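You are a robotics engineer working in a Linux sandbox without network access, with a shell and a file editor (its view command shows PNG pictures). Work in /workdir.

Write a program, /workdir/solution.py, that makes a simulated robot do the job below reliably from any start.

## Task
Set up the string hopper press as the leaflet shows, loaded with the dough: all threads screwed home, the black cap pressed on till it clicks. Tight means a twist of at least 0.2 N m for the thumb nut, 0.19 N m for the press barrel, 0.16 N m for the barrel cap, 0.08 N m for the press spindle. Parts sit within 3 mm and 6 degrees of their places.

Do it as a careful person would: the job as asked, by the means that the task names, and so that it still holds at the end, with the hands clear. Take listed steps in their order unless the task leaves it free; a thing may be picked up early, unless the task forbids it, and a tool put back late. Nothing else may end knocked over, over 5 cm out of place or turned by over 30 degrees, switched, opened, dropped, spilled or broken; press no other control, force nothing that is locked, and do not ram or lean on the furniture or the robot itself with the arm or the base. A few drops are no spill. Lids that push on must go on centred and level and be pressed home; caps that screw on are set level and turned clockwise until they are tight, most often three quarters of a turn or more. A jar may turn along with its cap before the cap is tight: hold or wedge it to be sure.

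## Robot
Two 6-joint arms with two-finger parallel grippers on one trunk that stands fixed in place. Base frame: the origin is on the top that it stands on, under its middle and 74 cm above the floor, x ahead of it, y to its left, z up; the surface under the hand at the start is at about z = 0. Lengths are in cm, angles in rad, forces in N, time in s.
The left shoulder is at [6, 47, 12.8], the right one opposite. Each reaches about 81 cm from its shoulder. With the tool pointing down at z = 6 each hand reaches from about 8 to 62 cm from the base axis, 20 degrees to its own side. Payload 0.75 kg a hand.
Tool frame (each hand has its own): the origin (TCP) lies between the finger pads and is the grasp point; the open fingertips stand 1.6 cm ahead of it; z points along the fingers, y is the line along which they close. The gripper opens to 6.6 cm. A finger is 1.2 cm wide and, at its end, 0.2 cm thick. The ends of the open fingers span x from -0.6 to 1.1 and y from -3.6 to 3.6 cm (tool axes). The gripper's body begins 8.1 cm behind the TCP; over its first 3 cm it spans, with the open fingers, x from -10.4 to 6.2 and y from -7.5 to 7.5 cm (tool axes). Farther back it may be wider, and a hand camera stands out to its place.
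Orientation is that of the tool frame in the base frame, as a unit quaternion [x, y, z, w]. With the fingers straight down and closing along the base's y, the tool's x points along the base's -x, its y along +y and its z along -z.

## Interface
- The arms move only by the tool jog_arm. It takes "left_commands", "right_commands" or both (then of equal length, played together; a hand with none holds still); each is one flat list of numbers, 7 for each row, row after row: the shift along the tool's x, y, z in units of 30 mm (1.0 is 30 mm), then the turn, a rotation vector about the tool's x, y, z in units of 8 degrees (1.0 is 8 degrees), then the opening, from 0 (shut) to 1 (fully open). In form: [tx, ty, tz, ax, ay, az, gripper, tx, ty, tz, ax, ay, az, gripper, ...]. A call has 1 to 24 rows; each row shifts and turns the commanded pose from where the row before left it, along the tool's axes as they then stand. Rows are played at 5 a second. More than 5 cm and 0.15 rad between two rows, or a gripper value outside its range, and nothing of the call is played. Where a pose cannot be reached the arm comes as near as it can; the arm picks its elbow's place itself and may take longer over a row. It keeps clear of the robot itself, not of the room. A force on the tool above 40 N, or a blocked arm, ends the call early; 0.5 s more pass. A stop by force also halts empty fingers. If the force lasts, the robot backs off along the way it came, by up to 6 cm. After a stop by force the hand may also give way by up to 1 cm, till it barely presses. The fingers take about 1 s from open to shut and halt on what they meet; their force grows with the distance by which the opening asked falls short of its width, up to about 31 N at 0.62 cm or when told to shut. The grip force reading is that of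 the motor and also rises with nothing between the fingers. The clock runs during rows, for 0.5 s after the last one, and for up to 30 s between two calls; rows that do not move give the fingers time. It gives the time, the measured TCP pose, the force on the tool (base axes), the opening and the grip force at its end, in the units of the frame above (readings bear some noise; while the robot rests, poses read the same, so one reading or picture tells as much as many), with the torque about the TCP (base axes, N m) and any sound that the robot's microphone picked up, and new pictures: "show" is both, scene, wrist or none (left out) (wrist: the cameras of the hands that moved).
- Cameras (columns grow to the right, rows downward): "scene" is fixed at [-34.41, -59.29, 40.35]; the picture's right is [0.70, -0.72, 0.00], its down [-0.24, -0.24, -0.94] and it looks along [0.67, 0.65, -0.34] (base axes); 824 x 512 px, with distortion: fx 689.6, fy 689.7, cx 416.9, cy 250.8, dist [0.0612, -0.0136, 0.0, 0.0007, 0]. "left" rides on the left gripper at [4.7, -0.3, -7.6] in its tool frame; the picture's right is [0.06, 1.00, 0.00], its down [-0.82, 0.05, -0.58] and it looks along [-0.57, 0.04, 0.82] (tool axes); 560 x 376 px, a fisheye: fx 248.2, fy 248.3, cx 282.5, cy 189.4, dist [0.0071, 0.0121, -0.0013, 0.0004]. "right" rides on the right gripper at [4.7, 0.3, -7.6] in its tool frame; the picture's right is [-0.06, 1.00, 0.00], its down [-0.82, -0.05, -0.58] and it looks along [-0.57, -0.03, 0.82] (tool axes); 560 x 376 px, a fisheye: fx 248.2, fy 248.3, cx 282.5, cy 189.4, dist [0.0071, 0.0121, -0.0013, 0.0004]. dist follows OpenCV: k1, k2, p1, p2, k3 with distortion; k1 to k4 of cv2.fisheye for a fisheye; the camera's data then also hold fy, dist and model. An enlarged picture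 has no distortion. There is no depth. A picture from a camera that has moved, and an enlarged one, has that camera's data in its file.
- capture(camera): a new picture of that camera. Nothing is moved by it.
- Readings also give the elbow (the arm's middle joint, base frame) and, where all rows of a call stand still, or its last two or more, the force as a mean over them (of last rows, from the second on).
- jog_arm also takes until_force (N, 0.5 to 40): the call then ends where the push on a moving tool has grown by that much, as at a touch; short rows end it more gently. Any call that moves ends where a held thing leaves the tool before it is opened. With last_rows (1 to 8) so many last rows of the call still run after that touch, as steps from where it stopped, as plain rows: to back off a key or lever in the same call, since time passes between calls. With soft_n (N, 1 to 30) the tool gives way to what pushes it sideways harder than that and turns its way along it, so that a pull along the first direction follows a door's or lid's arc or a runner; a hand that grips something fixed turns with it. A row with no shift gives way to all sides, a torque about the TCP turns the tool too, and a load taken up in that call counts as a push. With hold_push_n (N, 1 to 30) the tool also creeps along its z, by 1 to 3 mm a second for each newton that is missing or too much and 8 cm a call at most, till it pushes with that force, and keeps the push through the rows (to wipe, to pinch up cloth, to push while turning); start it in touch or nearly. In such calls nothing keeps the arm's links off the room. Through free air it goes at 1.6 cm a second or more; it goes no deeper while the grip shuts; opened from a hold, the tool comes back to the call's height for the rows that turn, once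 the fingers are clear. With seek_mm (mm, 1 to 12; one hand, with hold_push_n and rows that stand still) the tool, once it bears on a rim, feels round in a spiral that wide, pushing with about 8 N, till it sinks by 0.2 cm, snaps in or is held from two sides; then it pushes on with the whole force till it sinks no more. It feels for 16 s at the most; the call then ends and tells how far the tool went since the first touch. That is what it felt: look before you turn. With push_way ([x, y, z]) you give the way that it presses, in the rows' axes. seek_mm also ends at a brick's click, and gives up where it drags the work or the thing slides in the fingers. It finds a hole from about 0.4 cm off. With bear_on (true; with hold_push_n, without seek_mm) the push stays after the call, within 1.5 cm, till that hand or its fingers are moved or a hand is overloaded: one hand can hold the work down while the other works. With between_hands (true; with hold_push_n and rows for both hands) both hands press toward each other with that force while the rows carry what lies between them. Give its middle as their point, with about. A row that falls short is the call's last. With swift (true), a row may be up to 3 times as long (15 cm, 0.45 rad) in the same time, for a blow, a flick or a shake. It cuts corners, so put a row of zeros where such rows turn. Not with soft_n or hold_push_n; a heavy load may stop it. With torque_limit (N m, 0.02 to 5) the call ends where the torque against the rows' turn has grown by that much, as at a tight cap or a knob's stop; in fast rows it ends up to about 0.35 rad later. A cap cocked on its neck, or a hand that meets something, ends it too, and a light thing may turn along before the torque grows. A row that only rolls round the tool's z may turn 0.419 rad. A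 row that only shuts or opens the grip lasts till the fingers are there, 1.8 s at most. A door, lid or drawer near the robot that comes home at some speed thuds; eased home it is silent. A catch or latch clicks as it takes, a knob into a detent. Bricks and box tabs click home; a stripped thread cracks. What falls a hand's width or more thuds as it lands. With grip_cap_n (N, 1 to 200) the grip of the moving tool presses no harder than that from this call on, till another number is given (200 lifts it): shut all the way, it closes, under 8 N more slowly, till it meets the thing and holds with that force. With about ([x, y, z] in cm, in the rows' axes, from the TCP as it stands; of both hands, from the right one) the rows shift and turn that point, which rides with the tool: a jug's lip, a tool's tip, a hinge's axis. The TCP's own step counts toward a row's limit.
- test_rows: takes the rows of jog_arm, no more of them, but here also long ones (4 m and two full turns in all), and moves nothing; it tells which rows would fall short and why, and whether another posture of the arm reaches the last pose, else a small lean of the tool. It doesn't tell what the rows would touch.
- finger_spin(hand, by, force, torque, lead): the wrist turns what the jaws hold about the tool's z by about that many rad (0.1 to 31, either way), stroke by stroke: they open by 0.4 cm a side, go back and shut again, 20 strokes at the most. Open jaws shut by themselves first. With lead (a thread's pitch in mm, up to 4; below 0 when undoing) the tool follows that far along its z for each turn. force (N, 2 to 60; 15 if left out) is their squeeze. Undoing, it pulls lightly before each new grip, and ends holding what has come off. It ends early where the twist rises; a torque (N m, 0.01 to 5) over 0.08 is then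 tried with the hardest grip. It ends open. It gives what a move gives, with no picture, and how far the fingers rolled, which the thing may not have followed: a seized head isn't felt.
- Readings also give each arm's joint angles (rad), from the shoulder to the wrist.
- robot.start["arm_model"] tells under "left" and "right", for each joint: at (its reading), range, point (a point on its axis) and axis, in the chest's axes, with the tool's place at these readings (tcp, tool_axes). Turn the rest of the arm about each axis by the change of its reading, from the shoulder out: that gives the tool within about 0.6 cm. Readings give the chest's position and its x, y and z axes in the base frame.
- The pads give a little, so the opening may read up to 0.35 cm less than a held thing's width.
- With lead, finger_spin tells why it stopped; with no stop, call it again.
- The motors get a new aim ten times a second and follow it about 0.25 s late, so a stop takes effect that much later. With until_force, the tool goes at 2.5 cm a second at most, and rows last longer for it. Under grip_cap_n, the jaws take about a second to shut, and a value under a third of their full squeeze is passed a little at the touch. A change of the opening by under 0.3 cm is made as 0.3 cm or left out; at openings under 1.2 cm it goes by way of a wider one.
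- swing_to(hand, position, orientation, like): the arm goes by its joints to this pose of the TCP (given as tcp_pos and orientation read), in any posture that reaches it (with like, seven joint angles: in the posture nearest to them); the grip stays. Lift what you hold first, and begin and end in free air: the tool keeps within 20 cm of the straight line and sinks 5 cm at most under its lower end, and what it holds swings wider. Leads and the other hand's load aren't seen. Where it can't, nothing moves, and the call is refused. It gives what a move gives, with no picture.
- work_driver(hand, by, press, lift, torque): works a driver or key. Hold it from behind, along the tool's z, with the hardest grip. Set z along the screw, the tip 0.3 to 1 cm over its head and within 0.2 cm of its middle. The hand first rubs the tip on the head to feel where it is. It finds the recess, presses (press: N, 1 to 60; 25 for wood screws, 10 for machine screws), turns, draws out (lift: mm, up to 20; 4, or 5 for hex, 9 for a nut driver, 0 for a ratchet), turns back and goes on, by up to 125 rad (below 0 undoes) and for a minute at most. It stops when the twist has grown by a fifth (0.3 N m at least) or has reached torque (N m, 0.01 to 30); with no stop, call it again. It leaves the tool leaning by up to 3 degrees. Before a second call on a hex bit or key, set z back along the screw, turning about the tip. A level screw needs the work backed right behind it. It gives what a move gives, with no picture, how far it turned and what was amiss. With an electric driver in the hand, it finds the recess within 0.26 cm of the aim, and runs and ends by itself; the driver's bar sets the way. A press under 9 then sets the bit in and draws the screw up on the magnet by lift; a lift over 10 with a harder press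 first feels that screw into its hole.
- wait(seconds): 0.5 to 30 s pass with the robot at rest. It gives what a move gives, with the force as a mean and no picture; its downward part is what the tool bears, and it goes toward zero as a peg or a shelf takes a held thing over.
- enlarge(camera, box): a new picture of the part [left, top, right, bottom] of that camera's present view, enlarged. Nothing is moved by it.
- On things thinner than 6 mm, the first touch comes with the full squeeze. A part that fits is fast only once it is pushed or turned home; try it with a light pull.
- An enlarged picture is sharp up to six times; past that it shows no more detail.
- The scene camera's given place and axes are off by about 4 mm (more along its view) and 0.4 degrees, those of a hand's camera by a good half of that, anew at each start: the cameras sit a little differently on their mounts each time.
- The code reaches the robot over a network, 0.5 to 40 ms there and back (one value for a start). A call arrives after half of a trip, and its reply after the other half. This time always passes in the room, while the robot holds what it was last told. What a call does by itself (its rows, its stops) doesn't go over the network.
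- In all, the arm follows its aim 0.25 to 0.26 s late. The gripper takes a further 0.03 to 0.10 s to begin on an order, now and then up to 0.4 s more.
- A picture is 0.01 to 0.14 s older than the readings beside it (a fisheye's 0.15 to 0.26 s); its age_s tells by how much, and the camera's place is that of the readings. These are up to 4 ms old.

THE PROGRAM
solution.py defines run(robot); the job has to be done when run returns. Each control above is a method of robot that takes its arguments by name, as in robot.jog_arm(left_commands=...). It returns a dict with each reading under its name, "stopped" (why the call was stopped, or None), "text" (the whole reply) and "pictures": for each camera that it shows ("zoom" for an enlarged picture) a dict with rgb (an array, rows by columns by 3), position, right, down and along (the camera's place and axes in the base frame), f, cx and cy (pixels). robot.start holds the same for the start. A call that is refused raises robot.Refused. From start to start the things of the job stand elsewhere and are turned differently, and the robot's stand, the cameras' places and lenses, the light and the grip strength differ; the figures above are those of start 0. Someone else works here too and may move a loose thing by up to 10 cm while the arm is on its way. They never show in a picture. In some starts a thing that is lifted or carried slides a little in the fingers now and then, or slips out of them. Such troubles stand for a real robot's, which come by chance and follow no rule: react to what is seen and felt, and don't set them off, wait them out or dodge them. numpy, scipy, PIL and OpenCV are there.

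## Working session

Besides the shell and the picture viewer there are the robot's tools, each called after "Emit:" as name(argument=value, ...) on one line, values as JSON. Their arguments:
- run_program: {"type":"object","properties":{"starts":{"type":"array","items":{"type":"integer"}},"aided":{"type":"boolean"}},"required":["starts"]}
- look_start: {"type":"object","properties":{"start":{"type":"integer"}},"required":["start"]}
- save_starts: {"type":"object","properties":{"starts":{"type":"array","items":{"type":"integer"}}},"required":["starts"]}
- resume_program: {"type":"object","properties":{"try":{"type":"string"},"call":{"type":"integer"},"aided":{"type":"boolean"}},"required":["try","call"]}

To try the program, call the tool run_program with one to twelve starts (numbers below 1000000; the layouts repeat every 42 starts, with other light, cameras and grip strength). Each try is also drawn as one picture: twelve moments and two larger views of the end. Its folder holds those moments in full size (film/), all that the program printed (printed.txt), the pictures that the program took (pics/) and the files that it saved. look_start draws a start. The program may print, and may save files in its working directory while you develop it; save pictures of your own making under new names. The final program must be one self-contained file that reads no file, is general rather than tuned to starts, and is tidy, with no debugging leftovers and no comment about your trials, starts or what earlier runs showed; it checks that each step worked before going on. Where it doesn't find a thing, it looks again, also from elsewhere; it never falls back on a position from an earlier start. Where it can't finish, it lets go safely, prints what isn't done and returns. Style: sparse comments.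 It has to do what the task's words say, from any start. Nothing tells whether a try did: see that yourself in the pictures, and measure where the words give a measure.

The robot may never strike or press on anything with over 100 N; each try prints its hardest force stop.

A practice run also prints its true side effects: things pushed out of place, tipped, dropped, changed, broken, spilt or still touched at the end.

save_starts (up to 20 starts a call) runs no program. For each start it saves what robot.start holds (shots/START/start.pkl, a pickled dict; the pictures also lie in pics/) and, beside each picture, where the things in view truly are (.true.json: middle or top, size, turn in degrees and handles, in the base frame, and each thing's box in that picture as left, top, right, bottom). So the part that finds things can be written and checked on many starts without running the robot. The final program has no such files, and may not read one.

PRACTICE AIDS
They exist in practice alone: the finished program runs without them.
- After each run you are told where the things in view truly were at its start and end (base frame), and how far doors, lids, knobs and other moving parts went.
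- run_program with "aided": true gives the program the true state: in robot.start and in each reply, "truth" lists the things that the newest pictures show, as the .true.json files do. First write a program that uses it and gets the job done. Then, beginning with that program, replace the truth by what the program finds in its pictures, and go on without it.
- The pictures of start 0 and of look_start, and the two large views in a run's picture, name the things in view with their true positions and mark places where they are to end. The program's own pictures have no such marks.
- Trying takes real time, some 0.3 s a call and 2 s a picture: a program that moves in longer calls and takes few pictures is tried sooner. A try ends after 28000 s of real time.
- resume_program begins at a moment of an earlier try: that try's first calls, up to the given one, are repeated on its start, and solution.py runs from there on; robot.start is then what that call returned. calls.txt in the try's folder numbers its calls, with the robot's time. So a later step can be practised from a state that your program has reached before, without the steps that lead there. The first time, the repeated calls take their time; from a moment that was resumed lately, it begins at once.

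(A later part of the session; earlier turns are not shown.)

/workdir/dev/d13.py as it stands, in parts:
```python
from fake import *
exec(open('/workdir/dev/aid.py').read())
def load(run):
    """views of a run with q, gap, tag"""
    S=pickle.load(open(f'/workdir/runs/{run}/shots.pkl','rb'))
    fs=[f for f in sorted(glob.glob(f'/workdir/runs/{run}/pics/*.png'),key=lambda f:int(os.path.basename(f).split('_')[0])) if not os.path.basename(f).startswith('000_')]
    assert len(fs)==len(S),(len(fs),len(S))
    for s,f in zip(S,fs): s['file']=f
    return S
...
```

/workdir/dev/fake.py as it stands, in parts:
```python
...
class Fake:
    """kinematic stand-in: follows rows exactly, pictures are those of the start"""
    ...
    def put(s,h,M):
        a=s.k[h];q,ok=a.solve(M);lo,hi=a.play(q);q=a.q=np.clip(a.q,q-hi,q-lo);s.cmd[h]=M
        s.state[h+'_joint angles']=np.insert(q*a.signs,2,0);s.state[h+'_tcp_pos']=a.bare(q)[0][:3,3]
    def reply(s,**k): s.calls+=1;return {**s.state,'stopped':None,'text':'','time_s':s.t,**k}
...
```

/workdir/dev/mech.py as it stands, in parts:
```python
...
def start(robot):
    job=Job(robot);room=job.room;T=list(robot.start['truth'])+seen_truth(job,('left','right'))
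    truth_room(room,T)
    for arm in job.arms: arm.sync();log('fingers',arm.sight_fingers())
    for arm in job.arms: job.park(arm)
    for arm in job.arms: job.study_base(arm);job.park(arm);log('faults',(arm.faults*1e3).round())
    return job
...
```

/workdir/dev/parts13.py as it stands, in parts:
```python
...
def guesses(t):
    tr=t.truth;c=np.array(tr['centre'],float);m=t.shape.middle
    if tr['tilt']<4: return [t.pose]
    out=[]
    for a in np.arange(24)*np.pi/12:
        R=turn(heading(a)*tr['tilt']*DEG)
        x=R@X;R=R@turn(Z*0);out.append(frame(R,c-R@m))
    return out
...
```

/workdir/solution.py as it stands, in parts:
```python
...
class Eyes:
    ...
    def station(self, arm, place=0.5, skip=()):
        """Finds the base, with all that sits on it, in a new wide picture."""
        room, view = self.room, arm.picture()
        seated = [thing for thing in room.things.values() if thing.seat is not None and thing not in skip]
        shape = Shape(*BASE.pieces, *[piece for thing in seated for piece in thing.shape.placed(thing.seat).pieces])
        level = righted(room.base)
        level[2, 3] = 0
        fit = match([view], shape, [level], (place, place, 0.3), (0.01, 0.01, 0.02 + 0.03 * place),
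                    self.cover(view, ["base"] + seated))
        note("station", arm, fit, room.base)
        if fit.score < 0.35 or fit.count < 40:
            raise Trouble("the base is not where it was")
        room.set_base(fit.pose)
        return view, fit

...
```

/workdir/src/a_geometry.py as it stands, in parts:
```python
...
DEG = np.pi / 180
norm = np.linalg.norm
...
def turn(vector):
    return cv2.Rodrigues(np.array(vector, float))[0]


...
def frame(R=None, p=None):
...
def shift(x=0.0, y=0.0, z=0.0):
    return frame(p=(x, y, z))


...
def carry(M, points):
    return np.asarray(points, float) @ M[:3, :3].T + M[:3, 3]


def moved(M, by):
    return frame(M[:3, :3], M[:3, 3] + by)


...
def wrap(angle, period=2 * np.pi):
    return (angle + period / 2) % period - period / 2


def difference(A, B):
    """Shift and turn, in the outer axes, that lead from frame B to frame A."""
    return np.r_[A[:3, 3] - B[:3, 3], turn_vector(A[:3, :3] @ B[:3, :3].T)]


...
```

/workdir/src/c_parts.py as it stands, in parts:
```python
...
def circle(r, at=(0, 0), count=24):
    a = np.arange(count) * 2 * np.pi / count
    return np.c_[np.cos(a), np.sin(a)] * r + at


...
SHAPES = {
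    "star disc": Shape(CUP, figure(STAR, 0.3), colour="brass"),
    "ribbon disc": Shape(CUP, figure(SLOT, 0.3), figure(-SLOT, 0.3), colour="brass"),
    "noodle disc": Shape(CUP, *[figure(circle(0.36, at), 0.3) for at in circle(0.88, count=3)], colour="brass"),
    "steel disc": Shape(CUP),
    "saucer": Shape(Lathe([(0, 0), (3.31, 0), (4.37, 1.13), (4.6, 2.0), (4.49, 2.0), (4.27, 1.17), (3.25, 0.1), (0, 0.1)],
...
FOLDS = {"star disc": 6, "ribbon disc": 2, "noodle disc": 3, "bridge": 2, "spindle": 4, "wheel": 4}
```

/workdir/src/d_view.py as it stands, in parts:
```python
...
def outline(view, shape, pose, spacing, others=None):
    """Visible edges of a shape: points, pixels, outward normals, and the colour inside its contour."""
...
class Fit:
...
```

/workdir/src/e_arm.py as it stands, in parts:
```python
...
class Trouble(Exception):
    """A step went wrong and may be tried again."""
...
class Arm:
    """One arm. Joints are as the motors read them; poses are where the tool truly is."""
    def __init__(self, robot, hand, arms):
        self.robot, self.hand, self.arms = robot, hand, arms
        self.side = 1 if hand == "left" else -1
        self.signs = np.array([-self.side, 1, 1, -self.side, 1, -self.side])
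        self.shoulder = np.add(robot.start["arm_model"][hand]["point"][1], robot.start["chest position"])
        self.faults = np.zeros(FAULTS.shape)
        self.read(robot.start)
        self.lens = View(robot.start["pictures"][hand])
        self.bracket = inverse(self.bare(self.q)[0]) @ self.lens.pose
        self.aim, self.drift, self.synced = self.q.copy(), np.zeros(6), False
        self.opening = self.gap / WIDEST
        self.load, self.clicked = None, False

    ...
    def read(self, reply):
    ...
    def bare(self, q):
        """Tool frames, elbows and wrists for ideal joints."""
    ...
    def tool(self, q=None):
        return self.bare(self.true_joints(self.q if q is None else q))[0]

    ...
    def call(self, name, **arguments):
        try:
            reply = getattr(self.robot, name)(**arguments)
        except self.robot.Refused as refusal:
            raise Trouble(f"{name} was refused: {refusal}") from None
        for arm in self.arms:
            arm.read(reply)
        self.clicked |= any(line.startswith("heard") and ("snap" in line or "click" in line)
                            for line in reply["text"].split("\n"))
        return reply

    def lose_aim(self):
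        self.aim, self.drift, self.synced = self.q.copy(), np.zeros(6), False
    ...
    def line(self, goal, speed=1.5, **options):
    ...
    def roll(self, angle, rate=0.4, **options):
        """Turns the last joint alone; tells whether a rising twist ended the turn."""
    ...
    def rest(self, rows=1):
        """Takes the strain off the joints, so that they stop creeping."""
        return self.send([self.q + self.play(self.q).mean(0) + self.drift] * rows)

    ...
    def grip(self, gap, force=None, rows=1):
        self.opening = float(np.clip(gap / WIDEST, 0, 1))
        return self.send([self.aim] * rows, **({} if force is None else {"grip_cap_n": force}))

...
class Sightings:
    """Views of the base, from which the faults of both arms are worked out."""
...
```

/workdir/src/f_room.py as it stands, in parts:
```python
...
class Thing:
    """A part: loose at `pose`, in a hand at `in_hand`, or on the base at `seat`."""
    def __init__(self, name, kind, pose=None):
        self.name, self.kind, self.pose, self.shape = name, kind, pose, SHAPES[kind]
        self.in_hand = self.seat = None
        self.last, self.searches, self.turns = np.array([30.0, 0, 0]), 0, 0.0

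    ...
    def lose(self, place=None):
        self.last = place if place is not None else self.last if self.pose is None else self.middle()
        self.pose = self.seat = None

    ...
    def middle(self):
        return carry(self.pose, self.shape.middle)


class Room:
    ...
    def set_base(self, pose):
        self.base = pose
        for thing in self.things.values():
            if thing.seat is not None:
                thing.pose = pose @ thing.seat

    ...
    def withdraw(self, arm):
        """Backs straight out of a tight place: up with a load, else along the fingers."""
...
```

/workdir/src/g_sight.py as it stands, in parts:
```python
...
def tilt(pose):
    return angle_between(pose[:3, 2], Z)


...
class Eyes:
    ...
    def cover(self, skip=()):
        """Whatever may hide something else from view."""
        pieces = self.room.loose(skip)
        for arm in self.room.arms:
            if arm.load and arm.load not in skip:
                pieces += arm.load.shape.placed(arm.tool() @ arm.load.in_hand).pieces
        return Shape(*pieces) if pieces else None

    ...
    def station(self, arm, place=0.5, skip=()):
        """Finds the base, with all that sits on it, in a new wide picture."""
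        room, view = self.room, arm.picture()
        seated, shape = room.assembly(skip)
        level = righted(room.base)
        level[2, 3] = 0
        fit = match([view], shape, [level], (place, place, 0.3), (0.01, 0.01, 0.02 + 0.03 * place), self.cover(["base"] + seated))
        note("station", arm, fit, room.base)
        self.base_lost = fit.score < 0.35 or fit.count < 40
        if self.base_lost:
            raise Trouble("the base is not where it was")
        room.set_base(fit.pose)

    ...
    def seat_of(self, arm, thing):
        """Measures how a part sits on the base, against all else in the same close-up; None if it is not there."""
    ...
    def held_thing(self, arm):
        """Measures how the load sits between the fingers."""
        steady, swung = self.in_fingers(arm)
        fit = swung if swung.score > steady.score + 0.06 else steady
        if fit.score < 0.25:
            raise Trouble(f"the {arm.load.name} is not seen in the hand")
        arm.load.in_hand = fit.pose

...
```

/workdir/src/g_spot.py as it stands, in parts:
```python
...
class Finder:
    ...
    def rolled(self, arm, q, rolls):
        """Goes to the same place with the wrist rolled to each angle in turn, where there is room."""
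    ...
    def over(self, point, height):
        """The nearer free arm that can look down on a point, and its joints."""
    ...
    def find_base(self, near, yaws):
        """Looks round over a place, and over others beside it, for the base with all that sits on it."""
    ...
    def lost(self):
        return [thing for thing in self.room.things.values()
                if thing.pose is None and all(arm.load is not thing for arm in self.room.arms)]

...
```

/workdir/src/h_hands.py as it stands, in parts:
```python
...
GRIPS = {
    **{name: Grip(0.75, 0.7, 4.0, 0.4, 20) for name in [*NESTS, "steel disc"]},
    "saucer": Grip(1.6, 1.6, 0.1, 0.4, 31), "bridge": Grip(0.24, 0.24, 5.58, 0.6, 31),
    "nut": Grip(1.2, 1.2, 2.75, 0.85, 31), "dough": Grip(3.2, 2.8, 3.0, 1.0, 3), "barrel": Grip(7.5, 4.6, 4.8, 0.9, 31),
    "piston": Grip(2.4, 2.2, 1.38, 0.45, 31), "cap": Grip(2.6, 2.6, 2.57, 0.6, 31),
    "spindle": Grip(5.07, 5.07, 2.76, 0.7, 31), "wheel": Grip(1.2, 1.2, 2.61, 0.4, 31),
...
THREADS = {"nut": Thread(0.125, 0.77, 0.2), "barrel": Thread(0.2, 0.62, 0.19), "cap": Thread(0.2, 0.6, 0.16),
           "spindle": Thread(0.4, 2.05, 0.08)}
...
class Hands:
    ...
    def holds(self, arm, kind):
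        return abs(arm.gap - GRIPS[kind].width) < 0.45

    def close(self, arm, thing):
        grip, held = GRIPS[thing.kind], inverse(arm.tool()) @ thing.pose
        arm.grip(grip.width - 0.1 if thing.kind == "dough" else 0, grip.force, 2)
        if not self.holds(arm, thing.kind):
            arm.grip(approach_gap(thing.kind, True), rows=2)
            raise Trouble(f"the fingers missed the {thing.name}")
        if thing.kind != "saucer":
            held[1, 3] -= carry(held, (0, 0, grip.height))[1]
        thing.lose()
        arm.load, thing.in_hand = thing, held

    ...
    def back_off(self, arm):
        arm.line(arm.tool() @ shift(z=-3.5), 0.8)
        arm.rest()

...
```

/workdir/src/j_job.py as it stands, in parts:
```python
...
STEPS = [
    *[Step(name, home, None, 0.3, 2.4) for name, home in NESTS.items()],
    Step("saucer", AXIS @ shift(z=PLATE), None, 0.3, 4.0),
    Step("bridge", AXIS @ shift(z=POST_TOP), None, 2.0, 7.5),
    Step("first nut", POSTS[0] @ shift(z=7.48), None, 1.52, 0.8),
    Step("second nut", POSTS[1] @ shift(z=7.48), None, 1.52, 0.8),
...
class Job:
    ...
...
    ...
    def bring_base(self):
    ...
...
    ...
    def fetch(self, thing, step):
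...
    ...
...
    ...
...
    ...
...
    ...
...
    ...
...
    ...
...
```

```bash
        arm.roll(-max(twists[-1], 0) / 10)
        return np.mean(sorted(twists)[-3:]) > tight + 0.03

    def screw(self, arm, thing, goal):
        """Screws a part that sits on its thread down until it is tight."""
        thread = THREADS[thing.kind]
        for _ in range(int(thread.length / thread.pitch * 1.3) + 6):
            if not arm.load:
                self.centre_on(arm, thing, goal[:3, :3])
            try:
                stiff = self.stroke(arm, thread.pitch) and arm.q[5] < 2.6
                deep = self.height_over(arm, goal) < 0.25 or thing.turns * thread.pitch > 0.7 * thread.length
                tight = stiff and deep and self.tighten(arm, thread.tight)
                note("height", arm, self.height_over(arm, goal), thing.turns)
                arm.rest()
            finally:
                self.release(arm)
                thing.seat = inverse(self.room.base) @ thing.pose
            arm.sync()
            if tight:
                return self.back_off(arm)
        raise Trouble(f"the {thing.name} does not get tight")
E
cat > src/j_job.py <<'E'


# ---------------------------------------------------------------- the job

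LEANS = (0, 15, -15, 30, -30, 45, -45, 55, -55)
ALL_LEANS = LEANS + (70, -70, 90, -90, 110, -110, 135, -135)
# a part's home (on the base, or on the spindle), what it goes onto, and the height and radius of that mouth
Step = namedtuple("Step", "name home mate entry radius")
STEPS = [
    *[Step(name, home, None, 0.3, 2.4) for name, home in NESTS.items()],
    Step("saucer", AXIS @ shift(z=PLATE), None, 0.3, 4.0),
    Step("bridge", AXIS @ shift(z=POST_TOP), None, 2.0, 7.5),
    Step("first nut", POSTS[0] @ shift(z=7.48), None, 1.52, 0.8),
    Step("second nut", POSTS[1] @ shift(z=7.48), None, 1.52, 0.8),
    Step("steel disc", AXIS @ shift(z=7.91), "bridge", 0.5, 2.3),
    Step("dough", AXIS @ shift(z=8.19), "steel disc", 0.8, 2.0),
    Step("barrel", AXIS @ shift(z=7.48), "bridge", 0.93, 2.5),
    Step("piston", AXIS @ shift(z=12.99), "barrel", 3.03, 2.3),
    Step("cap", AXIS @ shift(z=14.9), "barrel", 1.12, 2.4),
    Step("spindle", AXIS @ shift(z=15.93), "cap", 2.3, 1.0),
    Step("wheel", shift(z=5.77), "spindle", 1.56, 1.2),
    Step("black cap", shift(z=7.35), "spindle", 0.95, 1.0),
]
OVERHEAD = {"barrel": 5.5, "wheel": 2.5}
CLICK_TRAVEL = 0.22


class Job:
    def __init__(self, robot):
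        self.arms = []
        self.arms += [Arm(robot, hand, self.arms) for hand in ("left", "right")]
        self.room = Room(self.arms)
        self.eyes = Eyes(self.room)
        self.finder, self.hands = Finder(self.room, self.eyes), Hands(self.room, self.eyes)

    def study_base(self, arm):
        """Looks at the base from several sides to learn the arm's faults."""
        room, eyes, views = self.room, self.eyes, []
        room.make_way(arm)
        for k in range(12):
            want = downward(2.4 * k, (0, 25, 40)[k % 3] * DEG, 1.7 * k)
            distance = (18, 12, 14, 22)[k % 4]
            q = vantage(room, arm, carry(room.base, (0, 0, 3)), (4.7 - 0.15 * distance, 0, distance), (0, 15, 30, 45),
                        lambda M: 6 * norm(M[:, :3, :3] - want, axis=(1, 2)), 2.5)
            if q is None or len(views) == 6:
                continue
            room.travel(arm, q)
            arm.rest()
            view, rough = arm.picture(), max(2.5 / (1 + len(views)) ** 1.5, 0.6)
            fit = match([view], BASE, [room.base], rough, 0.04 * rough)
            fit = refine([view], BASE, fit.pose, belief(fit.pose, 3, 0.15), 2)
            note("study", arm, fit, room.base)
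            if fit.score > 0.45:
                views.append(view)
                eyes.sightings.add(view, fit)
                room.set_base(eyes.sightings.solve())
        if len(views) < 4:
            raise Trouble("the base is not seen well enough")
        return views

    def get_bearings(self):
        """Learns the faults of the arms, and where the base, the furniture and the parts are."""
        room = self.room
        for arm in self.arms:
            room.make_way(None)
            if not any(arm.sight_fingers() for _ in self.finder.rolled(arm, arm.q, arm.q[5] + np.array([0, 1, -1, 2]))):
                raise Trouble(f"the {arm.hand} fingers are not seen")
        views = [arm.picture() for arm in self.arms]
        self.eyes.sightings = Sightings(self.arms)
        views += self.finder.find_base((33, 2), np.arange(40) * np.pi / 20)
        for arm in self.arms:
            views += self.study_base(arm)
        room.anchor = find_boards([view.arm.masked(view, view.q, view.gap) for view in views])
        room.things = {step.name: Thing(step.name, "nut" if "nut" in step.name else step.name) for step in STEPS}
        self.finder.survey()
        room.unseen = []

    def bring_base(self):
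        room = self.room
        for _ in range(8):
            pulls = plan_pulls(room, [thing for thing in room.things.values() if thing.seat is None and thing.pose is not None])[1]
            if not pulls:
                break
            arm = pull_post(room, self.eyes, *pulls[0])
            arm.grip(WIDEST)
            room.travel(arm, vantage(room, arm, carry(room.base, (0, 0, 3)), (2.5, 0, 14)))
            arm.rest()
            self.eyes.station(arm, 1.5)
            room.make_way(None)

    def free_spots(self, thing, R, spacing):
        """Poses with the axes R on the boards and the table, and how much room each has round it."""
        room, rim = self.room, (OUTLINES[thing.kind] - thing.shape.middle) @ R.T
        points = np.mgrid[8:52:spacing, -42:48:spacing, 0:1].reshape(3, -1).T
        reach = norm(rim[:, :2], axis=1).max()
        edges = Shape(*BOARDS).placed(room.anchor).distance(points + 0.45 * Z, 12.0)
        inside = np.array([Block(b.low + (reach + 0.8, reach + 0.8, -1), b.high - (reach + 0.8, reach + 0.8, 0))
                           .distance(carry(inverse(room.anchor), points)) < 0 for b in BOARDS]).any(0)
        points[inside, 2] = 0.9
        others = Shape(*room.trunk.pieces, *Shape(*FURNITURE.pieces[2:]).placed(room.anchor).pieces, *room.loose([thing]))
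        space = others.distance(points + 0.5 * Z, 15.0) - reach
        good = (inside | (edges > reach + 0.8)) & (space > 1.5)
        origins = points[good] - rim[:, 2].min() * Z - R @ thing.shape.middle
        return np.reshape([frame(R, origin) for origin in origins], (-1, 4, 4)), np.minimum(space[good], 5.0)

    def relay(self, thing, goal, leans, lift):
        """Stands or lays a thing down where an arm can take it on to its goal."""
        hands, resting = self.hands, LOOKS[thing.kind].resting
        found = [self.free_spots(thing, np.eye(3), 2.0)] if 0 in resting else []
        found += [self.free_spots(thing, about_z(a) @ about_y(slant * DEG), 4.0)
                  for slant in resting if 45 < slant < 100 for a in np.arange(12) * np.pi / 6]
        spots, space = (np.concatenate(column) for column in zip(*found))
        first, second = np.full((2, len(spots)), 40.0)
        for arm in self.arms:
            for lean in ALL_LEANS:
                taking = hands.ease(arm, thing, thing.pose, lean, 3.0)
                ending = hands.ease(arm, thing, goal, lean, lift) if lean in leans else np.inf
                if np.isfinite(min(taking, ending)):
                    there = hands.costs(arm, spots[:, None] @ grasps(thing.kind, [lean])[0][::3], 3.0)[1].min(1)
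                    first, second = np.minimum(first, taking + there), np.minimum(second, ending + there)
        cost = 2 * first + second - space + 2 * (spots[:, 2, 2] < 0.9) + norm(spots[:, :3, 3] - thing.middle(), axis=1) / 20
        plans = []
        for _ in range(25):
            spot = spots[cost.argmin()]
            cost += 2 * (norm(spots[:, :3, 3] - spot[:3, 3], axis=1) < 7) * (spots[:, :3, 2] @ spot[:3, 2] > 0.8)
            plan = hands.plan(thing, thing.pose, [spot], ALL_LEANS, 3.0)
            if plan and hands.plan(thing, spot, [goal], leans, lift):
                plans = [plan]
                break
            plans += [plan] if plan else []
        if not plans:
            raise Trouble(f"no arm can take the {thing.name}")
        _, arm, grasp, spot = plans[0]
        note("relay", arm, spot[:3, 3], spot[:3, 2])
        hands.take(arm, thing, grasp)
        hands.set_down(arm, spot)

    def put_aside(self, arm):
        """Lays a badly held load down on a free spot."""
        thing, solids = arm.load, self.room.solids()
        held = (arm.tool() @ thing.in_hand)[:3, :3]
        for R in (swing(held[:, 2], Z) @ held, held, (FLIP @ thing.in_hand)[:3, :3]):
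            found = [self.free_spots(thing, about_z(a) @ R, 4.0) for a in np.arange(8) * np.pi / 4]
            spots, space = (np.concatenate(column) for column in zip(*found))
            poses = spots @ inverse(thing.in_hand)
            cost = self.hands.costs(arm, poses, 3.0)[1] - space + norm(poses[:, :3, 3] - arm.tool()[:3, 3], axis=1) / 15
            for k in np.argsort(cost)[:40]:
                if np.isfinite(cost[k]) and self.hands.room_for(arm, poses[k], thing.kind, solids) > 0.05:
                    self.hands.set_down(arm, spots[k], False)
                    return thing.lose()
        raise Trouble(f"there is no place to put the {thing.name} down")

    def home(self, step):
        return self.room.things["spindle"].seat @ step.home if step.mate == "spindle" else step.home

    def fetch(self, thing, step):
        """Gets a part into the hand that can put it in its place."""
        lift, leans = OVERHEAD.get(step.name, step.entry) + 2.0, LEANS[:5] if step.mate == "spindle" else LEANS
        for _ in range(4):
            self.finder.locate(thing)
            goal, poses = self.room.base @ self.home(step), [thing.pose]
            if thing.kind == "dough":
                poses.append(turned(thing.pose, np.pi * thing.pose[:3, 0], thing.shape.middle))
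                poses.sort(key=tilt)
            for some in ([0], leans):
                for thing.pose in poses:
                    plan = self.hands.plan(thing, thing.pose, [goal], some, lift)
                    if plan:
                        self.hands.take(plan[1], thing, plan[2])
                        return plan[1]
            thing.pose = poses[0]
            self.relay(thing, goal, leans, lift)
        raise Trouble(f"the {thing.name} could not be brought to the press")

    def line_up(self, arm, step):
        """Holds the load just over the mouth of its seat; returns its home on the base and in the room."""
        room, eyes, hands, thing = self.room, self.eyes, self.hands, arm.load
        room.make_way(arm)
        top, seat = OVERHEAD.get(step.name, step.entry), self.home(step)
        seat = seat @ hands.placing(arm, room.base @ seat, top + 2.0, thing.kind in THREADS and in_line(thing))
        mouth = seat @ shift(z=step.entry)
        points = carry(room.base @ mouth, np.c_[circle(step.radius), np.zeros(24)])
        room.travel(arm, eyes.outlook(arm, room.base @ seat @ shift(z=top + 2.0) @ inverse(thing.in_hand), points))
        arm.rest()
        eyes.station(arm)
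        goal = eyes.mate(arm, room.things.get(step.mate), mouth[:3, 3], max(step.radius + 1.5, 4.0)) @ seat
        eyes.held_thing(arm)
        room.travel(arm, arm.solve(moved(goal, (top + 1.5) * Z) @ inverse(thing.in_hand))[0], 1.5)
        hands.lower(arm, goal, [top + 0.25], 0.05 if top == step.entry else 0.1)
        return seat, goal

    def insert(self, arm, step, doubt):
        """Puts the load in its place; it stays in the hand only where that hand can screw it on at once."""
        hands, thing, thread = self.hands, arm.load, THREADS.get(arm.load.kind)
        seat, goal = self.line_up(arm, step)
        if doubt < 3:
            self.eyes.check_hold(arm)
        if step.name in OVERHEAD:
            hands.lower(arm, goal, np.arange(OVERHEAD[step.name] - 1.5, step.entry + 1, -1.5), 0.1)
            hands.lower(arm, goal, [step.entry + 0.25])
        short = thread.length if thread else CLICK_TRAVEL * (thing.kind == "black cap")
        if step.entry - short > 1.0:
            hands.lower(arm, goal, [step.entry - 0.6], 0.1)
        arm.clicked, thing.turns = False, 0.0
        try:
            hands.sink(arm, moved(goal, short * Z), 0.2 if step.entry - short < 0.6 else 0.35)
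            if thing.kind == "black cap":
                hands.press(arm)
        except Trouble:
            if not (thing.kind == "black cap" and arm.clicked):
                raise
        if thread and in_line(thing):
            return hands.screw(arm, thing, goal)
        hands.release(arm)
        thing.seat = seat @ shift(z=short * bool(thread))
        hands.back_off(arm)
        if thread:
            self.verify(arm, step, doubt, short)
            self.turn_home(step)

    def turn_home(self, step):
        """Puts an open hand straight over a part that sits on its thread, and screws it down."""
        room, thing, options = self.room, self.room.things[step.name], []
        poses = righted(thing.pose) @ grasps(thing.kind, [0])[0]
        for arm in self.arms:
            q, cost = self.hands.costs(arm, poses, 3.5)
            options += [(c + abs(joints[5] - np.pi + STROKE), arm, pose) for joints, c, pose in zip(q, cost, poses)]
        cost, arm, pose = min(options, key=lambda option: option[0])
        if not np.isfinite(cost):
            raise Trouble(f"no arm can turn the {thing.name}")
        room.make_way(arm)
        arm.grip(approach_gap(thing.kind), 200)
        room.travel(arm, arm.solve(pose @ shift(z=-2.5))[0])
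        arm.rest()
        self.eyes.station(arm)
        self.hands.screw(arm, thing, room.base @ step.home)

    def verify(self, arm, step, doubt, short=0.0):
        """Checks by eye that a part sits at its home, or `short` of it; else it counts as loose again."""
        room, thing = self.room, self.room.things[step.name]
        home = self.home(step) @ shift(z=short)
        thing.seat = home @ unspun(home, thing.seat)
        room.set_base(room.base)
        seat = self.eyes.seat_of(arm, thing)
        if seat is None:
            thing.lose()
            raise Trouble(f"the {thing.name} is not seen in its place")
        off, yaw = carry(inverse(home) @ seat, thing.shape.middle) - thing.shape.middle, turn_vector(unspun(home, seat))[2]
        yaw = wrap(yaw, 2 * np.pi / FOLDS[thing.kind]) if thing.kind in FOLDS and thing.kind != "spindle" else 0
        faults = (norm(off[:2]) / (0.25 if step.entry < 0.9 else 0.5), abs(off[2]) / (0.45 if step.entry > 0.9 else 0.3),
                  tilt(seat) / (4.5 * DEG), abs(yaw) / ((12 if thing.kind == "wheel" else 4) * DEG))
        note("verify", arm, np.array(faults), off)
        if max(faults) > 1 + 0.2 * doubt:
            thing.pose, thing.seat = room.base @ seat, seat if thing.turns > 1 else None
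            raise Trouble(f"the {thing.name} does not sit right")
        thing.seat = home @ unspun(home, seat)
        room.set_base(room.base)

    def recover(self, worn):
        """Gets the hands out of tight places, sorts out what they hold, and finds the base if it has gone."""
        for arm in self.arms:
            thing = arm.load
            if thing and not self.hands.holds(arm, thing.kind):
                self.count_as_dropped(arm)
            self.room.withdraw(arm)
            if arm.load:
                try:
                    arm.rest()
                    self.eyes.held_thing(arm)
                except Trouble:
                    worn = True
                    if thing.kind in ("dough", "saucer") and arm.squeeze < 1.5:
                        self.count_as_dropped(arm)
            if arm.load and worn:
                self.put_aside(arm)
        if self.eyes.base_lost:
            yaw = np.arctan2(self.room.base[1, 0], self.room.base[0, 0])
            self.finder.find_base(self.room.base[:2, 3], yaw + np.arange(-5, 6) * 0.15)

    def count_as_dropped(self, arm):
        arm.load.lose(arm.tool()[:3, 3])
        arm.load = None

    def attempt(self, step, doubt):
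        thing = self.room.things[step.name]
        if thing.seat is None:
            holder = next((arm for arm in self.arms if arm.load), None)
            self.insert(holder or self.fetch(thing, step), step, doubt)
        elif thing.kind in THREADS:
            self.turn_home(step)
        arm = min(self.arms, key=lambda arm: norm(arm.tool()[:3, 3] - thing.middle()))
        if norm(arm.tool()[:3, 3] - thing.middle()) > 10:
            arm, q = self.finder.over(thing.middle(), 8)
            self.room.travel(arm, q)
            arm.rest()
        self.verify(arm, step, doubt)

    def persist(self, action, tries):
        """Tries an action again after each trouble; a load that has failed twice is taken anew."""
        failures = 0
        for doubt in range(tries):
            try:
                if doubt:
                    self.recover(failures > 1)
                    failures *= any(arm.load for arm in self.arms)
                return action(doubt)
            except Trouble as trouble:
                note("TROUBLE", self.arms[0], str(trouble))
                failures += any(arm.load is not None for arm in self.arms)
                if doubt == tries - 1:
                    raise

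    def finish(self):
        """Puts down whatever is still held and takes the hands away."""
        for action in (lambda: self.recover(True), lambda: self.room.make_way(None)):
            try:
                action()
            except Trouble as trouble:
                print("While clearing away:", trouble)


def run(robot):
    job, left = Job(robot), list(STEPS)
    try:
        job.persist(lambda doubt: job.get_bearings(), 3)
        job.persist(lambda doubt: job.bring_base(), 4)
        while left:
            job.persist(lambda doubt: job.attempt(left[0], doubt), 8)
            left.pop(0)
        print("The press is set up.")
    except Trouble as trouble:
        print(f"Stopped: {trouble}. Not in place:", ", ".join(step.name for step in left))
    job.finish()
E
```

```text
(no output)
```

```bash
cd /workdir && python - <<'E'
def sub(path,a,b,count=1):
    s=open(path).read(); assert a in s,(path,a); open(path,'w').write(s.replace(a,b,count))
sub('src/e_arm.py','self.load, self.clicked = None, False','self.load, self.clicked, self.slipped = None, False, False')
sub('src/e_arm.py','''        return reply

    def lose_aim''','''        self.slipped |= "left the tool" in (reply["stopped"] or "")
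        return reply

    def lose_aim''')
sub('src/h_hands.py','return abs(arm.gap - GRIPS[kind].width) < 0.45','return abs(arm.gap - GRIPS[kind].width) < 0.45 and not arm.slipped')
sub('src/h_hands.py','''        arm.grip(grip.width - 0.1 if''','''        arm.slipped = False
        arm.grip(grip.width - 0.1 if''')
sub('src/h_hands.py','''                tight = stiff and deep and''','''                thing.tight = stiff and deep and''')
sub('src/h_hands.py','''            if tight:
                return self.back_off''','''            if thing.tight:
                return self.back_off''')
sub('src/f_room.py','self.last, self.searches, self.turns = np.array([30.0, 0, 0]), 0, 0.0','self.last, self.searches, self.turns, self.tight = np.array([30.0, 0, 0]), 0, 0.0, False')
s=open('src/j_job.py').read()
s=s.replace('''        hands.back_off(arm)
        if thread:
            self.verify(arm, step, doubt, short)
            self.turn_home(step)
''','''        hands.back_off(arm)
''')
s=s.replace('''it stays in the hand only where that hand can screw it on at once."""''','''where it is held in line with its thread, screws it on at once."""''')
s=s.replace('''    def verify(self, arm, step, doubt, short=0.0):''','''    def verify(self, step, doubt, short=0.0):''')
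s=s.replace('''        seat = self.eyes.seat_of(arm, thing)
        if seat is None:
            thing.lose()
''','''        arm = min(self.arms, key=lambda arm: norm(arm.tool()[:3, 3] - thing.middle()))
        seat = self.eyes.seat_of(arm, thing) if norm(arm.tool()[:3, 3] - thing.middle()) < 10 else None
        if seat is None:
            arm, q = self.finder.over(thing.middle(), thing.shape.radius + 4)
            for _ in self.finder.rolled(arm, q, wrap(q[5] + np.array([2.0, -2.0, 0])) * 0.93) if arm else []:
                seat = self.eyes.seat_of(arm, thing)
                if seat is not None:
                    break
        if seat is None and thing.tight:
            return
        if seat is None:
            thing.lose()
''')
s=s.replace('''            thing.pose, thing.seat = room.base @ seat, seat if thing.turns > 1 else None
''','''            thing.pose, thing.seat, thing.tight = room.base @ seat, seat if thing.turns > 1 else None, False
''')
a=s.index('    def recover(');b=s.index('    def persist(')
s=s[:a]+'''    def recover(self, worn):
        """Gets the hands out of tight places, sorts out what they hold, and finds the base if it has gone."""
        for arm in self.arms:
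            if arm.load and not self.hands.holds(arm, arm.load.kind):
                arm.load.lose(arm.tool()[:3, 3])
                arm.load = None
            self.room.withdraw(arm)
            if arm.load and not worn:
                try:
                    arm.rest()
                    self.eyes.held_thing(arm)
                except Trouble:
                    worn = True
            if arm.load and worn:
                self.put_aside(arm)
        if self.eyes.base_lost:
            yaw = np.arctan2(self.room.base[1, 0], self.room.base[0, 0])
            self.finder.find_base(self.room.base[:2, 3], yaw + np.arange(-5, 6) * 0.15)

    def attempt(self, step, doubt):
        thing = self.room.things[step.name]
        if thing.seat is None:
            holder = next((arm for arm in self.arms if arm.load), None)
            self.insert(holder or self.fetch(thing, step), step, doubt)
        if thing.kind in THREADS and not thing.tight:
            if thing.turns < 0.5:
                self.verify(step, doubt, THREADS[thing.kind].length)
            self.turn_home(step)
        self.verify(step, doubt)

'''+s[b:]
s=s.replace("self.cover(view, ","self.cover(")
open('src/j_job.py','w').write(s)
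E
grep -n "cover(" src/*.py | grep view, ; cp dev/aid.py dev/aid_old.py; sed -i 's#/workdir/dev/aid.py#/workdir/dev/aid_old.py#' dev/d13.py
cat > dev/aid.py <<'E'
# ---- development aids (never part of the final file)
import pickle, time, sys, traceback
KINDS={"steel saucer":"saucer","press bridge":"bridge","steel disc":"steel disc","star disc":"star disc","ribbon disc":"ribbon disc","noodle disc":"noodle disc",
 "dough roll":"dough","press piston":"piston","hand wheel":"wheel","thumb nut":"nut","press barrel":"barrel","barrel cap":"cap","press spindle":"spindle","wheel cap":"black cap","press base":"base"}
LOG=open('log.txt','w',buffering=1);np.set_printoptions(precision=2,suppress=True,linewidth=250)
NOW=dict(t=0,n=0,job=None);TRUTH={};DUMP=True
def log(*a): print('%5.0f #%d'%(NOW['t'],NOW['n']),*a,file=LOG)
def take_truth(T):
    for t in T or []:
        k=KINDS.get(t['name'])
        if k=='nut':
            L=TRUTH.setdefault(k,[]);d=[norm(np.subtract(u['centre'],t['centre'])) for u in L]
            if len(L)<2 and min(d+[9])>1: L.append(t)
            else: L[int(np.argmin(d))]=t
        elif k: TRUTH[k]=[t]
def versus(kind,pose):
    if kind not in TRUTH: return ''
    m=carry(pose,SHAPES[kind].middle if kind!='base' else (0,0,4.5));t=min(TRUTH[kind],key=lambda t:norm(m-t['centre']))
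    y=''
    if (kind in FOLDS or kind=='base') and t['tilt']<3: y=' dyaw %.0f'%wrap(np.arctan2(pose[1,0],pose[0,0])/DEG-t['yaw'],360/FOLDS.get(kind,1))
    return 'ERR %s tilt %.0f/%d%s'%(m-t['centre'],tilt(pose)/DEG,t['tilt'],y)
_call=Arm.call
def _logged(self,name,**k):
    r=_call(self,name,**k);NOW['n']+=1;NOW['t']=r.get('time_s',NOW['t']);take_truth(r.get('truth'))
    t=r['text']
    if r['stopped'] and 'torque grew' not in r['stopped'] or 'as far as' in t or 'heard' in t: log('  !!',(r['stopped'] or '')[:90],[l for l in t.split('\n') if l.startswith('heard') or 'as far' in l])
    return r
Arm.call=_logged
def dstr(A,B,axes=None):
    d=difference(A,B);R=np.eye(3) if axes is None else axes[:3,:3];return '%s %s'%(d[:3]@R,(d[3:]@R/DEG).round(1))
def bare_view(v):
    w=copy.copy(v);w.tensors={};d=dict(w.__dict__);d['arm']=v.arm.hand;return d
def note(what,arm,*a):
    if what=='found':
        for kind,pose,value in a[0]: log('found',kind,'%.2f'%value,carry(pose,SHAPES[kind].middle).round(),versus(kind,pose))
        if DUMP and a[1]:
            room=NOW['job'].room;W={id(p.wide):bare_view(p.wide) for p,_ in a[1]}
            pickle.dump(dict(anchor=room.anchor,base=room.base,truth=TRUTH,lost=[t.kind for t in NOW['job'].finder.lost()]+[k for k,_,_ in a[0]],wides=W,
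               looks=[(id(p.wide),tuple(p)[1:],bare_view(v)) for p,v in a[1]]),open('looks_%04d.pkl'%NOW['n'],'wb'))
        log('looks',len(a[1]),'cpu %.0f'%time.process_time())
    elif what=='TROUBLE': log('TROUBLE',a[0][:110])
    elif what in('relay','verify'): log(what,arm.hand[0],*a)
    elif isinstance(a[0],Fit):
        kind=what.replace('study ','').replace('seat ','').replace('first ','').replace('second ','');kind='base' if kind in('station','study') else kind
        log(what,arm.hand[0],'%.2f n%d'%(a[0].score,a[0].count),dstr(a[0].pose,a[1],arm.tool() if what.startswith('held') else None),versus(kind,a[0].pose))
        if len(a)>2:
            im=a[2].rgb.copy();im[a[2].free==0]//=2
            for P,c in((a[1],(255,0,255)),(a[0].pose,(0,255,0))):
                for u in outline(a[2],a[3],P,7.,*a[4:])[1]: cv2.circle(im,tuple(int(x*16) for x in u),14,c,-1,cv2.LINE_AA,4)
            cv2.putText(im,'%d %s %.2f'%(NOW['n'],what,a[0].score),(4,22),0,.8,(255,255,255),2)
            f='fit_%04d.jpg'%NOW['n'];cv2.imwrite(f.replace('.jpg','b.jpg') if os.path.exists(f) else f,im[...,::-1])
            if DUMP and what!='mate': pickle.dump(dict(what=what,pose=a[0].pose,guess=a[1],tool=arm.tool(),truth=TRUTH.get(kind),view={k:x for k,x in bare_view(a[2]).items()}),open('fit_%04d.pkl'%NOW['n'],'wb'))
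    elif not isinstance(a[0],np.ndarray): log(what,np.array(a,float),'z %.2f q5 %.2f T %.2f gap %.2f sq %.0f'%(arm.tool()[2,3],arm.q[5],arm.twist,arm.gap,arm.squeeze),arm.force.round())
    else: log(what,arm.hand[0],'off',dstr(arm.tool(),a[0]),'gap %.2f sq %.1f F'%(arm.gap,arm.squeeze),arm.force.round(),*a[1:])
class Proxy:
    def __init__(s,r,start=None): s.r=r;s.Refused=r.Refused;s.start=start or r.start
    def __getattr__(s,n): return getattr(s.r,n)
def save(job,tag):
    S=dict(n=NOW['n'],base=job.room.base,anchor=job.room.anchor,things={n:{k:v for k,v in t.__dict__.items() if k!='shape'} for n,t in job.room.things.items()},
      arms=[dict(bracket=a.bracket,faults=a.faults,aim=a.aim,drift=a.drift,synced=a.synced,opening=a.opening,load=a.load and a.load.name,q=a.q,gap=a.gap) for a in job.arms],start=job.first)
    pickle.dump(S,open('state_%s.pkl'%tag.replace(' ','_'),'wb'));log('SAVED',tag,'cpu %.0f'%time.process_time())
def restore(robot,run,tag):
    S=pickle.load(open(f'/workdir/runs/{run}/state_{tag.replace(" ","_")}.pkl','rb'))
    job=Job(Proxy(robot,S['start']));job.first=S['start'];room=job.room;room.base,room.anchor,room.unseen=S['base'],S['anchor'],[];NOW['n']=S['n']
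    for n,d in S['things'].items(): t=room.things[n]=Thing(n,d['kind']);t.__dict__.update(d)
    for a,d in zip(job.arms,S['arms']):
        a.__dict__.update(d);a.load=room.things.get(d['load'])
        if type(robot).__name__=='Fake': robot.k[a.hand].q=a.q;robot.put(a.hand,a.bare(a.aim)[0]);robot.state[a.hand+'_finger_gap']=a.gap
        else: a.read(robot.start)
    return job
RESUME=None;UNTIL=None;SKIP=()
def run(robot):
    try:
        left=[s for s in STEPS if s.name not in SKIP];take_truth(robot.start.get('truth'))
        if RESUME:
            NOW['job']=job=restore(robot,*RESUME);left=left[[s.name for s in left].index(RESUME[1]) if RESUME[1]!='base' else 0:]
        else:
            NOW['job']=job=Job(robot);job.first=dict(robot.start)
            job.persist(lambda doubt: job.get_bearings(), 3)
            log('anchor',job.room.anchor[:2,3],'yaw %.1f'%(job.room.anchor[1,0]/DEG),'bridge',[t['centre'] for t in TRUTH.get('bridge',[])],'lost',[t.name for t in job.finder.lost()]);save(job,'base')
        if UNTIL=='base': return
        try:
            if not RESUME or RESUME[1]=='base': job.persist(lambda doubt: job.bring_base(), 4)
            while left and left[0].name!=UNTIL:
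                log('=====',left[0].name);save(job,left[0].name)
                job.persist(lambda doubt: job.attempt(left[0], doubt), 8);left.pop(0)
            log('DONE')
        except Trouble as e: log('GAVE UP',e);print('gave up',left[0].name)
        job.finish()
    except Exception: log(traceback.format_exc());print('crash')
E
cat > dev/drypatch.py <<'E'
DUMP=False
def match(views,shape,guesses,*a,**k): return Fit(guesses[0],.9,200,np.eye(6)*100)
def refine(views,shape,pose,*a,**k): return Fit(pose,.9,200,np.eye(6)*100)
_note=note
def note(what,arm,*a):
    if what in('TROUBLE','relay'): _note(what,arm,*a)
Arm.sight_fingers=lambda s:True
Sightings.add=lambda s,v,f,anew=False:setattr(s,'last',f.pose)
Sightings.solve=lambda s:s.last
def true_pose(t):
    k=KINDS[t['name']];R=turn(Z*t['yaw']*DEG)
    if k=='base': return frame(R,[*t['centre'][:2],0])
    c=np.array(t['centre'],float)
    if t['tilt']>45: return frame(R@turn(X*t['tilt']*DEG),c-R@turn(X*t['tilt']*DEG)@SHAPES[k].middle)
    return frame(R,c-R@SHAPES[k].middle)
def _fb(s,near,yaws): s.room.set_base(true_pose(TRUTH['base'][0]));return []
Finder.find_base=_fb
def find_boards(views): return shift(*np.round((np.array(TRUTH['bridge'][0]['centre'][:2])-(46,37.5))/5)*5)
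def _survey(s):
    for t in s.room.things.values():
        L=TRUTH.get(t.kind)
        if L: t.pose=true_pose(L[-1 if 'second' in t.name else 0]) if len(L)>('second' in t.name) else None
        if t.pose is None: t.pose=s.room.anchor@shift(30+5*('second' in t.name),30,.9);log('invented',t.name)
    for p in carry(s.room.anchor,np.c_[s.STATIONS,np.zeros(len(s.STATIONS))])[:4]:
        arm,q=s.over(p,26)
        n=len(list(s.rolled(arm,q,np.array([2.1,0,-2.1])*np.sign(arm.q[5])))) if arm else 0
        if n<3: log('station',p,'rolls',n)
Finder.survey=_survey
def proposals(views,*a):
    if len(views)<2: log('study views',len(views))
    return []
def _look(s,t):
    if t.pose is None: raise Trouble('lost')
Finder.look_for=_look
_g=Arm.grip
def _grip(s,gap,force=None,rows=1):
    if gap==0:
        p=s.tool()[:3,3];t=min([t for t in NOW['job'].room.things.values() if t.pose is not None],key=lambda t:norm(carry(t.pose,(0,0,GRIPS[t.kind].height))-p)-4.4*(t.kind=='saucer' and t.seat is None));gap=GRIPS[t.kind].width if force!=200 else 1.6
    return _g(s,gap,force,rows)
Arm.grip=_grip
def _stroke(s,arm,sink):
    arm.roll(1-arm.q[5]);arm.line(moved(arm.tool(),-THREADS[arm.load.kind].length*Z));arm.load.turns+=20;return True
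Hands.stroke=_stroke
Hands.tighten=lambda s,arm,t:True
Hands.press=lambda s,arm:None
E
cat > dev/dry.py <<'E'
import sys;sys.path.insert(0,'/workdir/dev')
from fake import *
os.makedirs('/tmp/w',exist_ok=True);os.chdir('/tmp/w')
for f in sorted(glob.glob('/workdir/src/*.py')): exec(compile(open(f).read(),f,'exec'))
for f in ['dev/aid.py','dev/drypatch.py']+sys.argv[2:]: exec(compile(open('/workdir/'+f).read(),f,'exec'))
for n in map(int,sys.argv[1].split(',')):
    LOG=open(f'/tmp/w/log{n}.txt','w',buffering=1);TRUTH.clear()
    r=Fake(n);t=time.time();run(r);print('start',n,'sim',round(r.t),'calls',r.calls,'pics',r.pictures,'cpu',round(time.time()-t,1),flush=True)
E
python dev/dry.py 3; grep -vE "SAVED|=====" /tmp/w/log3.txt | tail -20
```

```text
src/g_sight.py:66:        view, others = self.close_up(arm, thing.shape, thing.pose), self.cover([thing])
src/g_sight.py:88:        fit = self.closely(view, thing.shape.placed(thing.seat) if thing else BASE, mouth, self.cover([thing or "base"]),
src/g_sight.py:99:        fit = self.closely(view, rest, carry(thing.seat, thing.shape.middle), self.cover(["base"] + seated))
start 3 sim 953 calls 692 pics 173 cpu 6.7
  161 #82 anchor [  0. -10.] yaw 0.0 bridge [[46.0, 27.5, 2.6]] lost []
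  946 #690 DONE
```

```bash
cd /workdir && (python dev/dry.py 0,1,2,4,5,6,7,8,9 > /tmp/d1.txt & python dev/dry.py 10,11,12,13,14,15,16,17,18,19 > /tmp/d2.txt; wait); cat /tmp/d1.txt /tmp/d2.txt | cut -c1-60 | paste - - ; for n in $(seq 0 19); do grep -E -B1 "relay|TROUBLE|GAVE|Error|invented|station|study views" /tmp/w/log$n.txt | grep -v "^--" | sed "s/^ *[0-9]* #[0-9]* /$n: /; s/ cpu.*//" | cut -c1-110 | uniq | head -12; done
```

```text
start 0 sim 991 calls 718 pics 178 cpu 6.6	gave up dough
start 1 sim 777 calls 521 pics 121 cpu 26.4	start 2 sim 1020 calls 750 pics 185 cpu 7.5
gave up black cap	start 4 sim 1105 calls 797 pics 196 cpu 22.5
gave up ribbon disc	start 5 sim 1401 calls 1085 pics 188 cpu 44.9
start 6 sim 1013 calls 754 pics 188 cpu 6.7	start 7 sim 1005 calls 746 pics 186 cpu 8.8
start 8 sim 1014 calls 747 pics 188 cpu 6.2	gave up spindle
start 9 sim 1026 calls 708 pics 169 cpu 30.3	start 10 sim 985 calls 724 pics 180 cpu 7.4
gave up star disc	start 11 sim 186 calls 100 pics 16 cpu 2.3
gave up ribbon disc	start 12 sim 401 calls 233 pics 44 cpu 61.1
start 13 sim 928 calls 692 pics 173 cpu 6.3	start 14 sim 1039 calls 766 pics 190 cpu 7.1
gave up spindle	start 15 sim 968 calls 680 pics 164 cpu 41.3
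start 16 sim 1046 calls 760 pics 185 cpu 7.5	start 17 sim 947 calls 685 pics 171 cpu 6.0
gave up dough	start 18 sim 751 calls 492 pics 114 cpu 22.2
gave up first nut	start 19 sim 554 calls 359 pics 82 cpu 28.1
1: SAVED dough
1: TROUBLE no arm can take the dough
1: GAVE UP no arm can take the dough
4: SAVED barrel
4: TROUBLE no free way for the arm
4: SAVED spindle
4: relay r [ 25.96 -41.54   1.52] [0.49 0.85 0.17]
4: SAVED black cap
4: TROUBLE no arm can take the black cap
4: GAVE UP no arm can take the black cap
5: SAVED ribbon disc
5: relay l [16. 30.  0.] [0. 0. 1.]
5: relay l [16. 26.  0.] [0. 0. 1.]
5: TROUBLE the ribbon disc could not be brought to the press
5: relay l [16. 26.  0.] [0. 0. 1.]
5: TROUBLE the ribbon disc could not be brought to the press
5: relay l [16. 26.  0.] [0. 0. 1.]
5: TROUBLE the ribbon disc could not be brought to the press
5: relay l [16. 26.  0.] [0. 0. 1.]
5: TROUBLE the ribbon disc could not be brought to the press
5: relay l [16. 26.  0.] [0. 0. 1.]
5: TROUBLE the ribbon disc could not be brought to the press
6: SAVED spindle
6: relay r [ 25.96 -41.54   1.52] [0.49 0.85 0.17]
7: SAVED black cap
7: relay r [18. -8.  0.] [0. 0. 1.]
9: SAVED barrel
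9: relay r [ 41.87 -38.31   2.93] [ 0.5  -0.86 -0.06]
9: SAVED spindle
9: TROUBLE no arm can take the spindle
9: GAVE UP no arm can take the spindle
11: SAVED base
11: TROUBLE no arm can pull the base
11: GAVE UP no arm can pull the base
12: SAVED ribbon disc
12: TROUBLE no arm can take the ribbon disc
12: GAVE UP no arm can take the ribbon disc
15: SAVED spindle
15: TROUBLE no arm can take the spindle
15: GAVE UP no arm can take the spindle
16: SAVED spindle
16: relay r [ 15.54 -28.04   0.62] [-0.85  0.49  0.17]
18: SAVED dough
18: TROUBLE no arm can take the dough
18: GAVE UP no arm can take the dough
19: SAVED first nut
19: TROUBLE no arm can take the first nut
19: GAVE UP no arm can take the first nut
```

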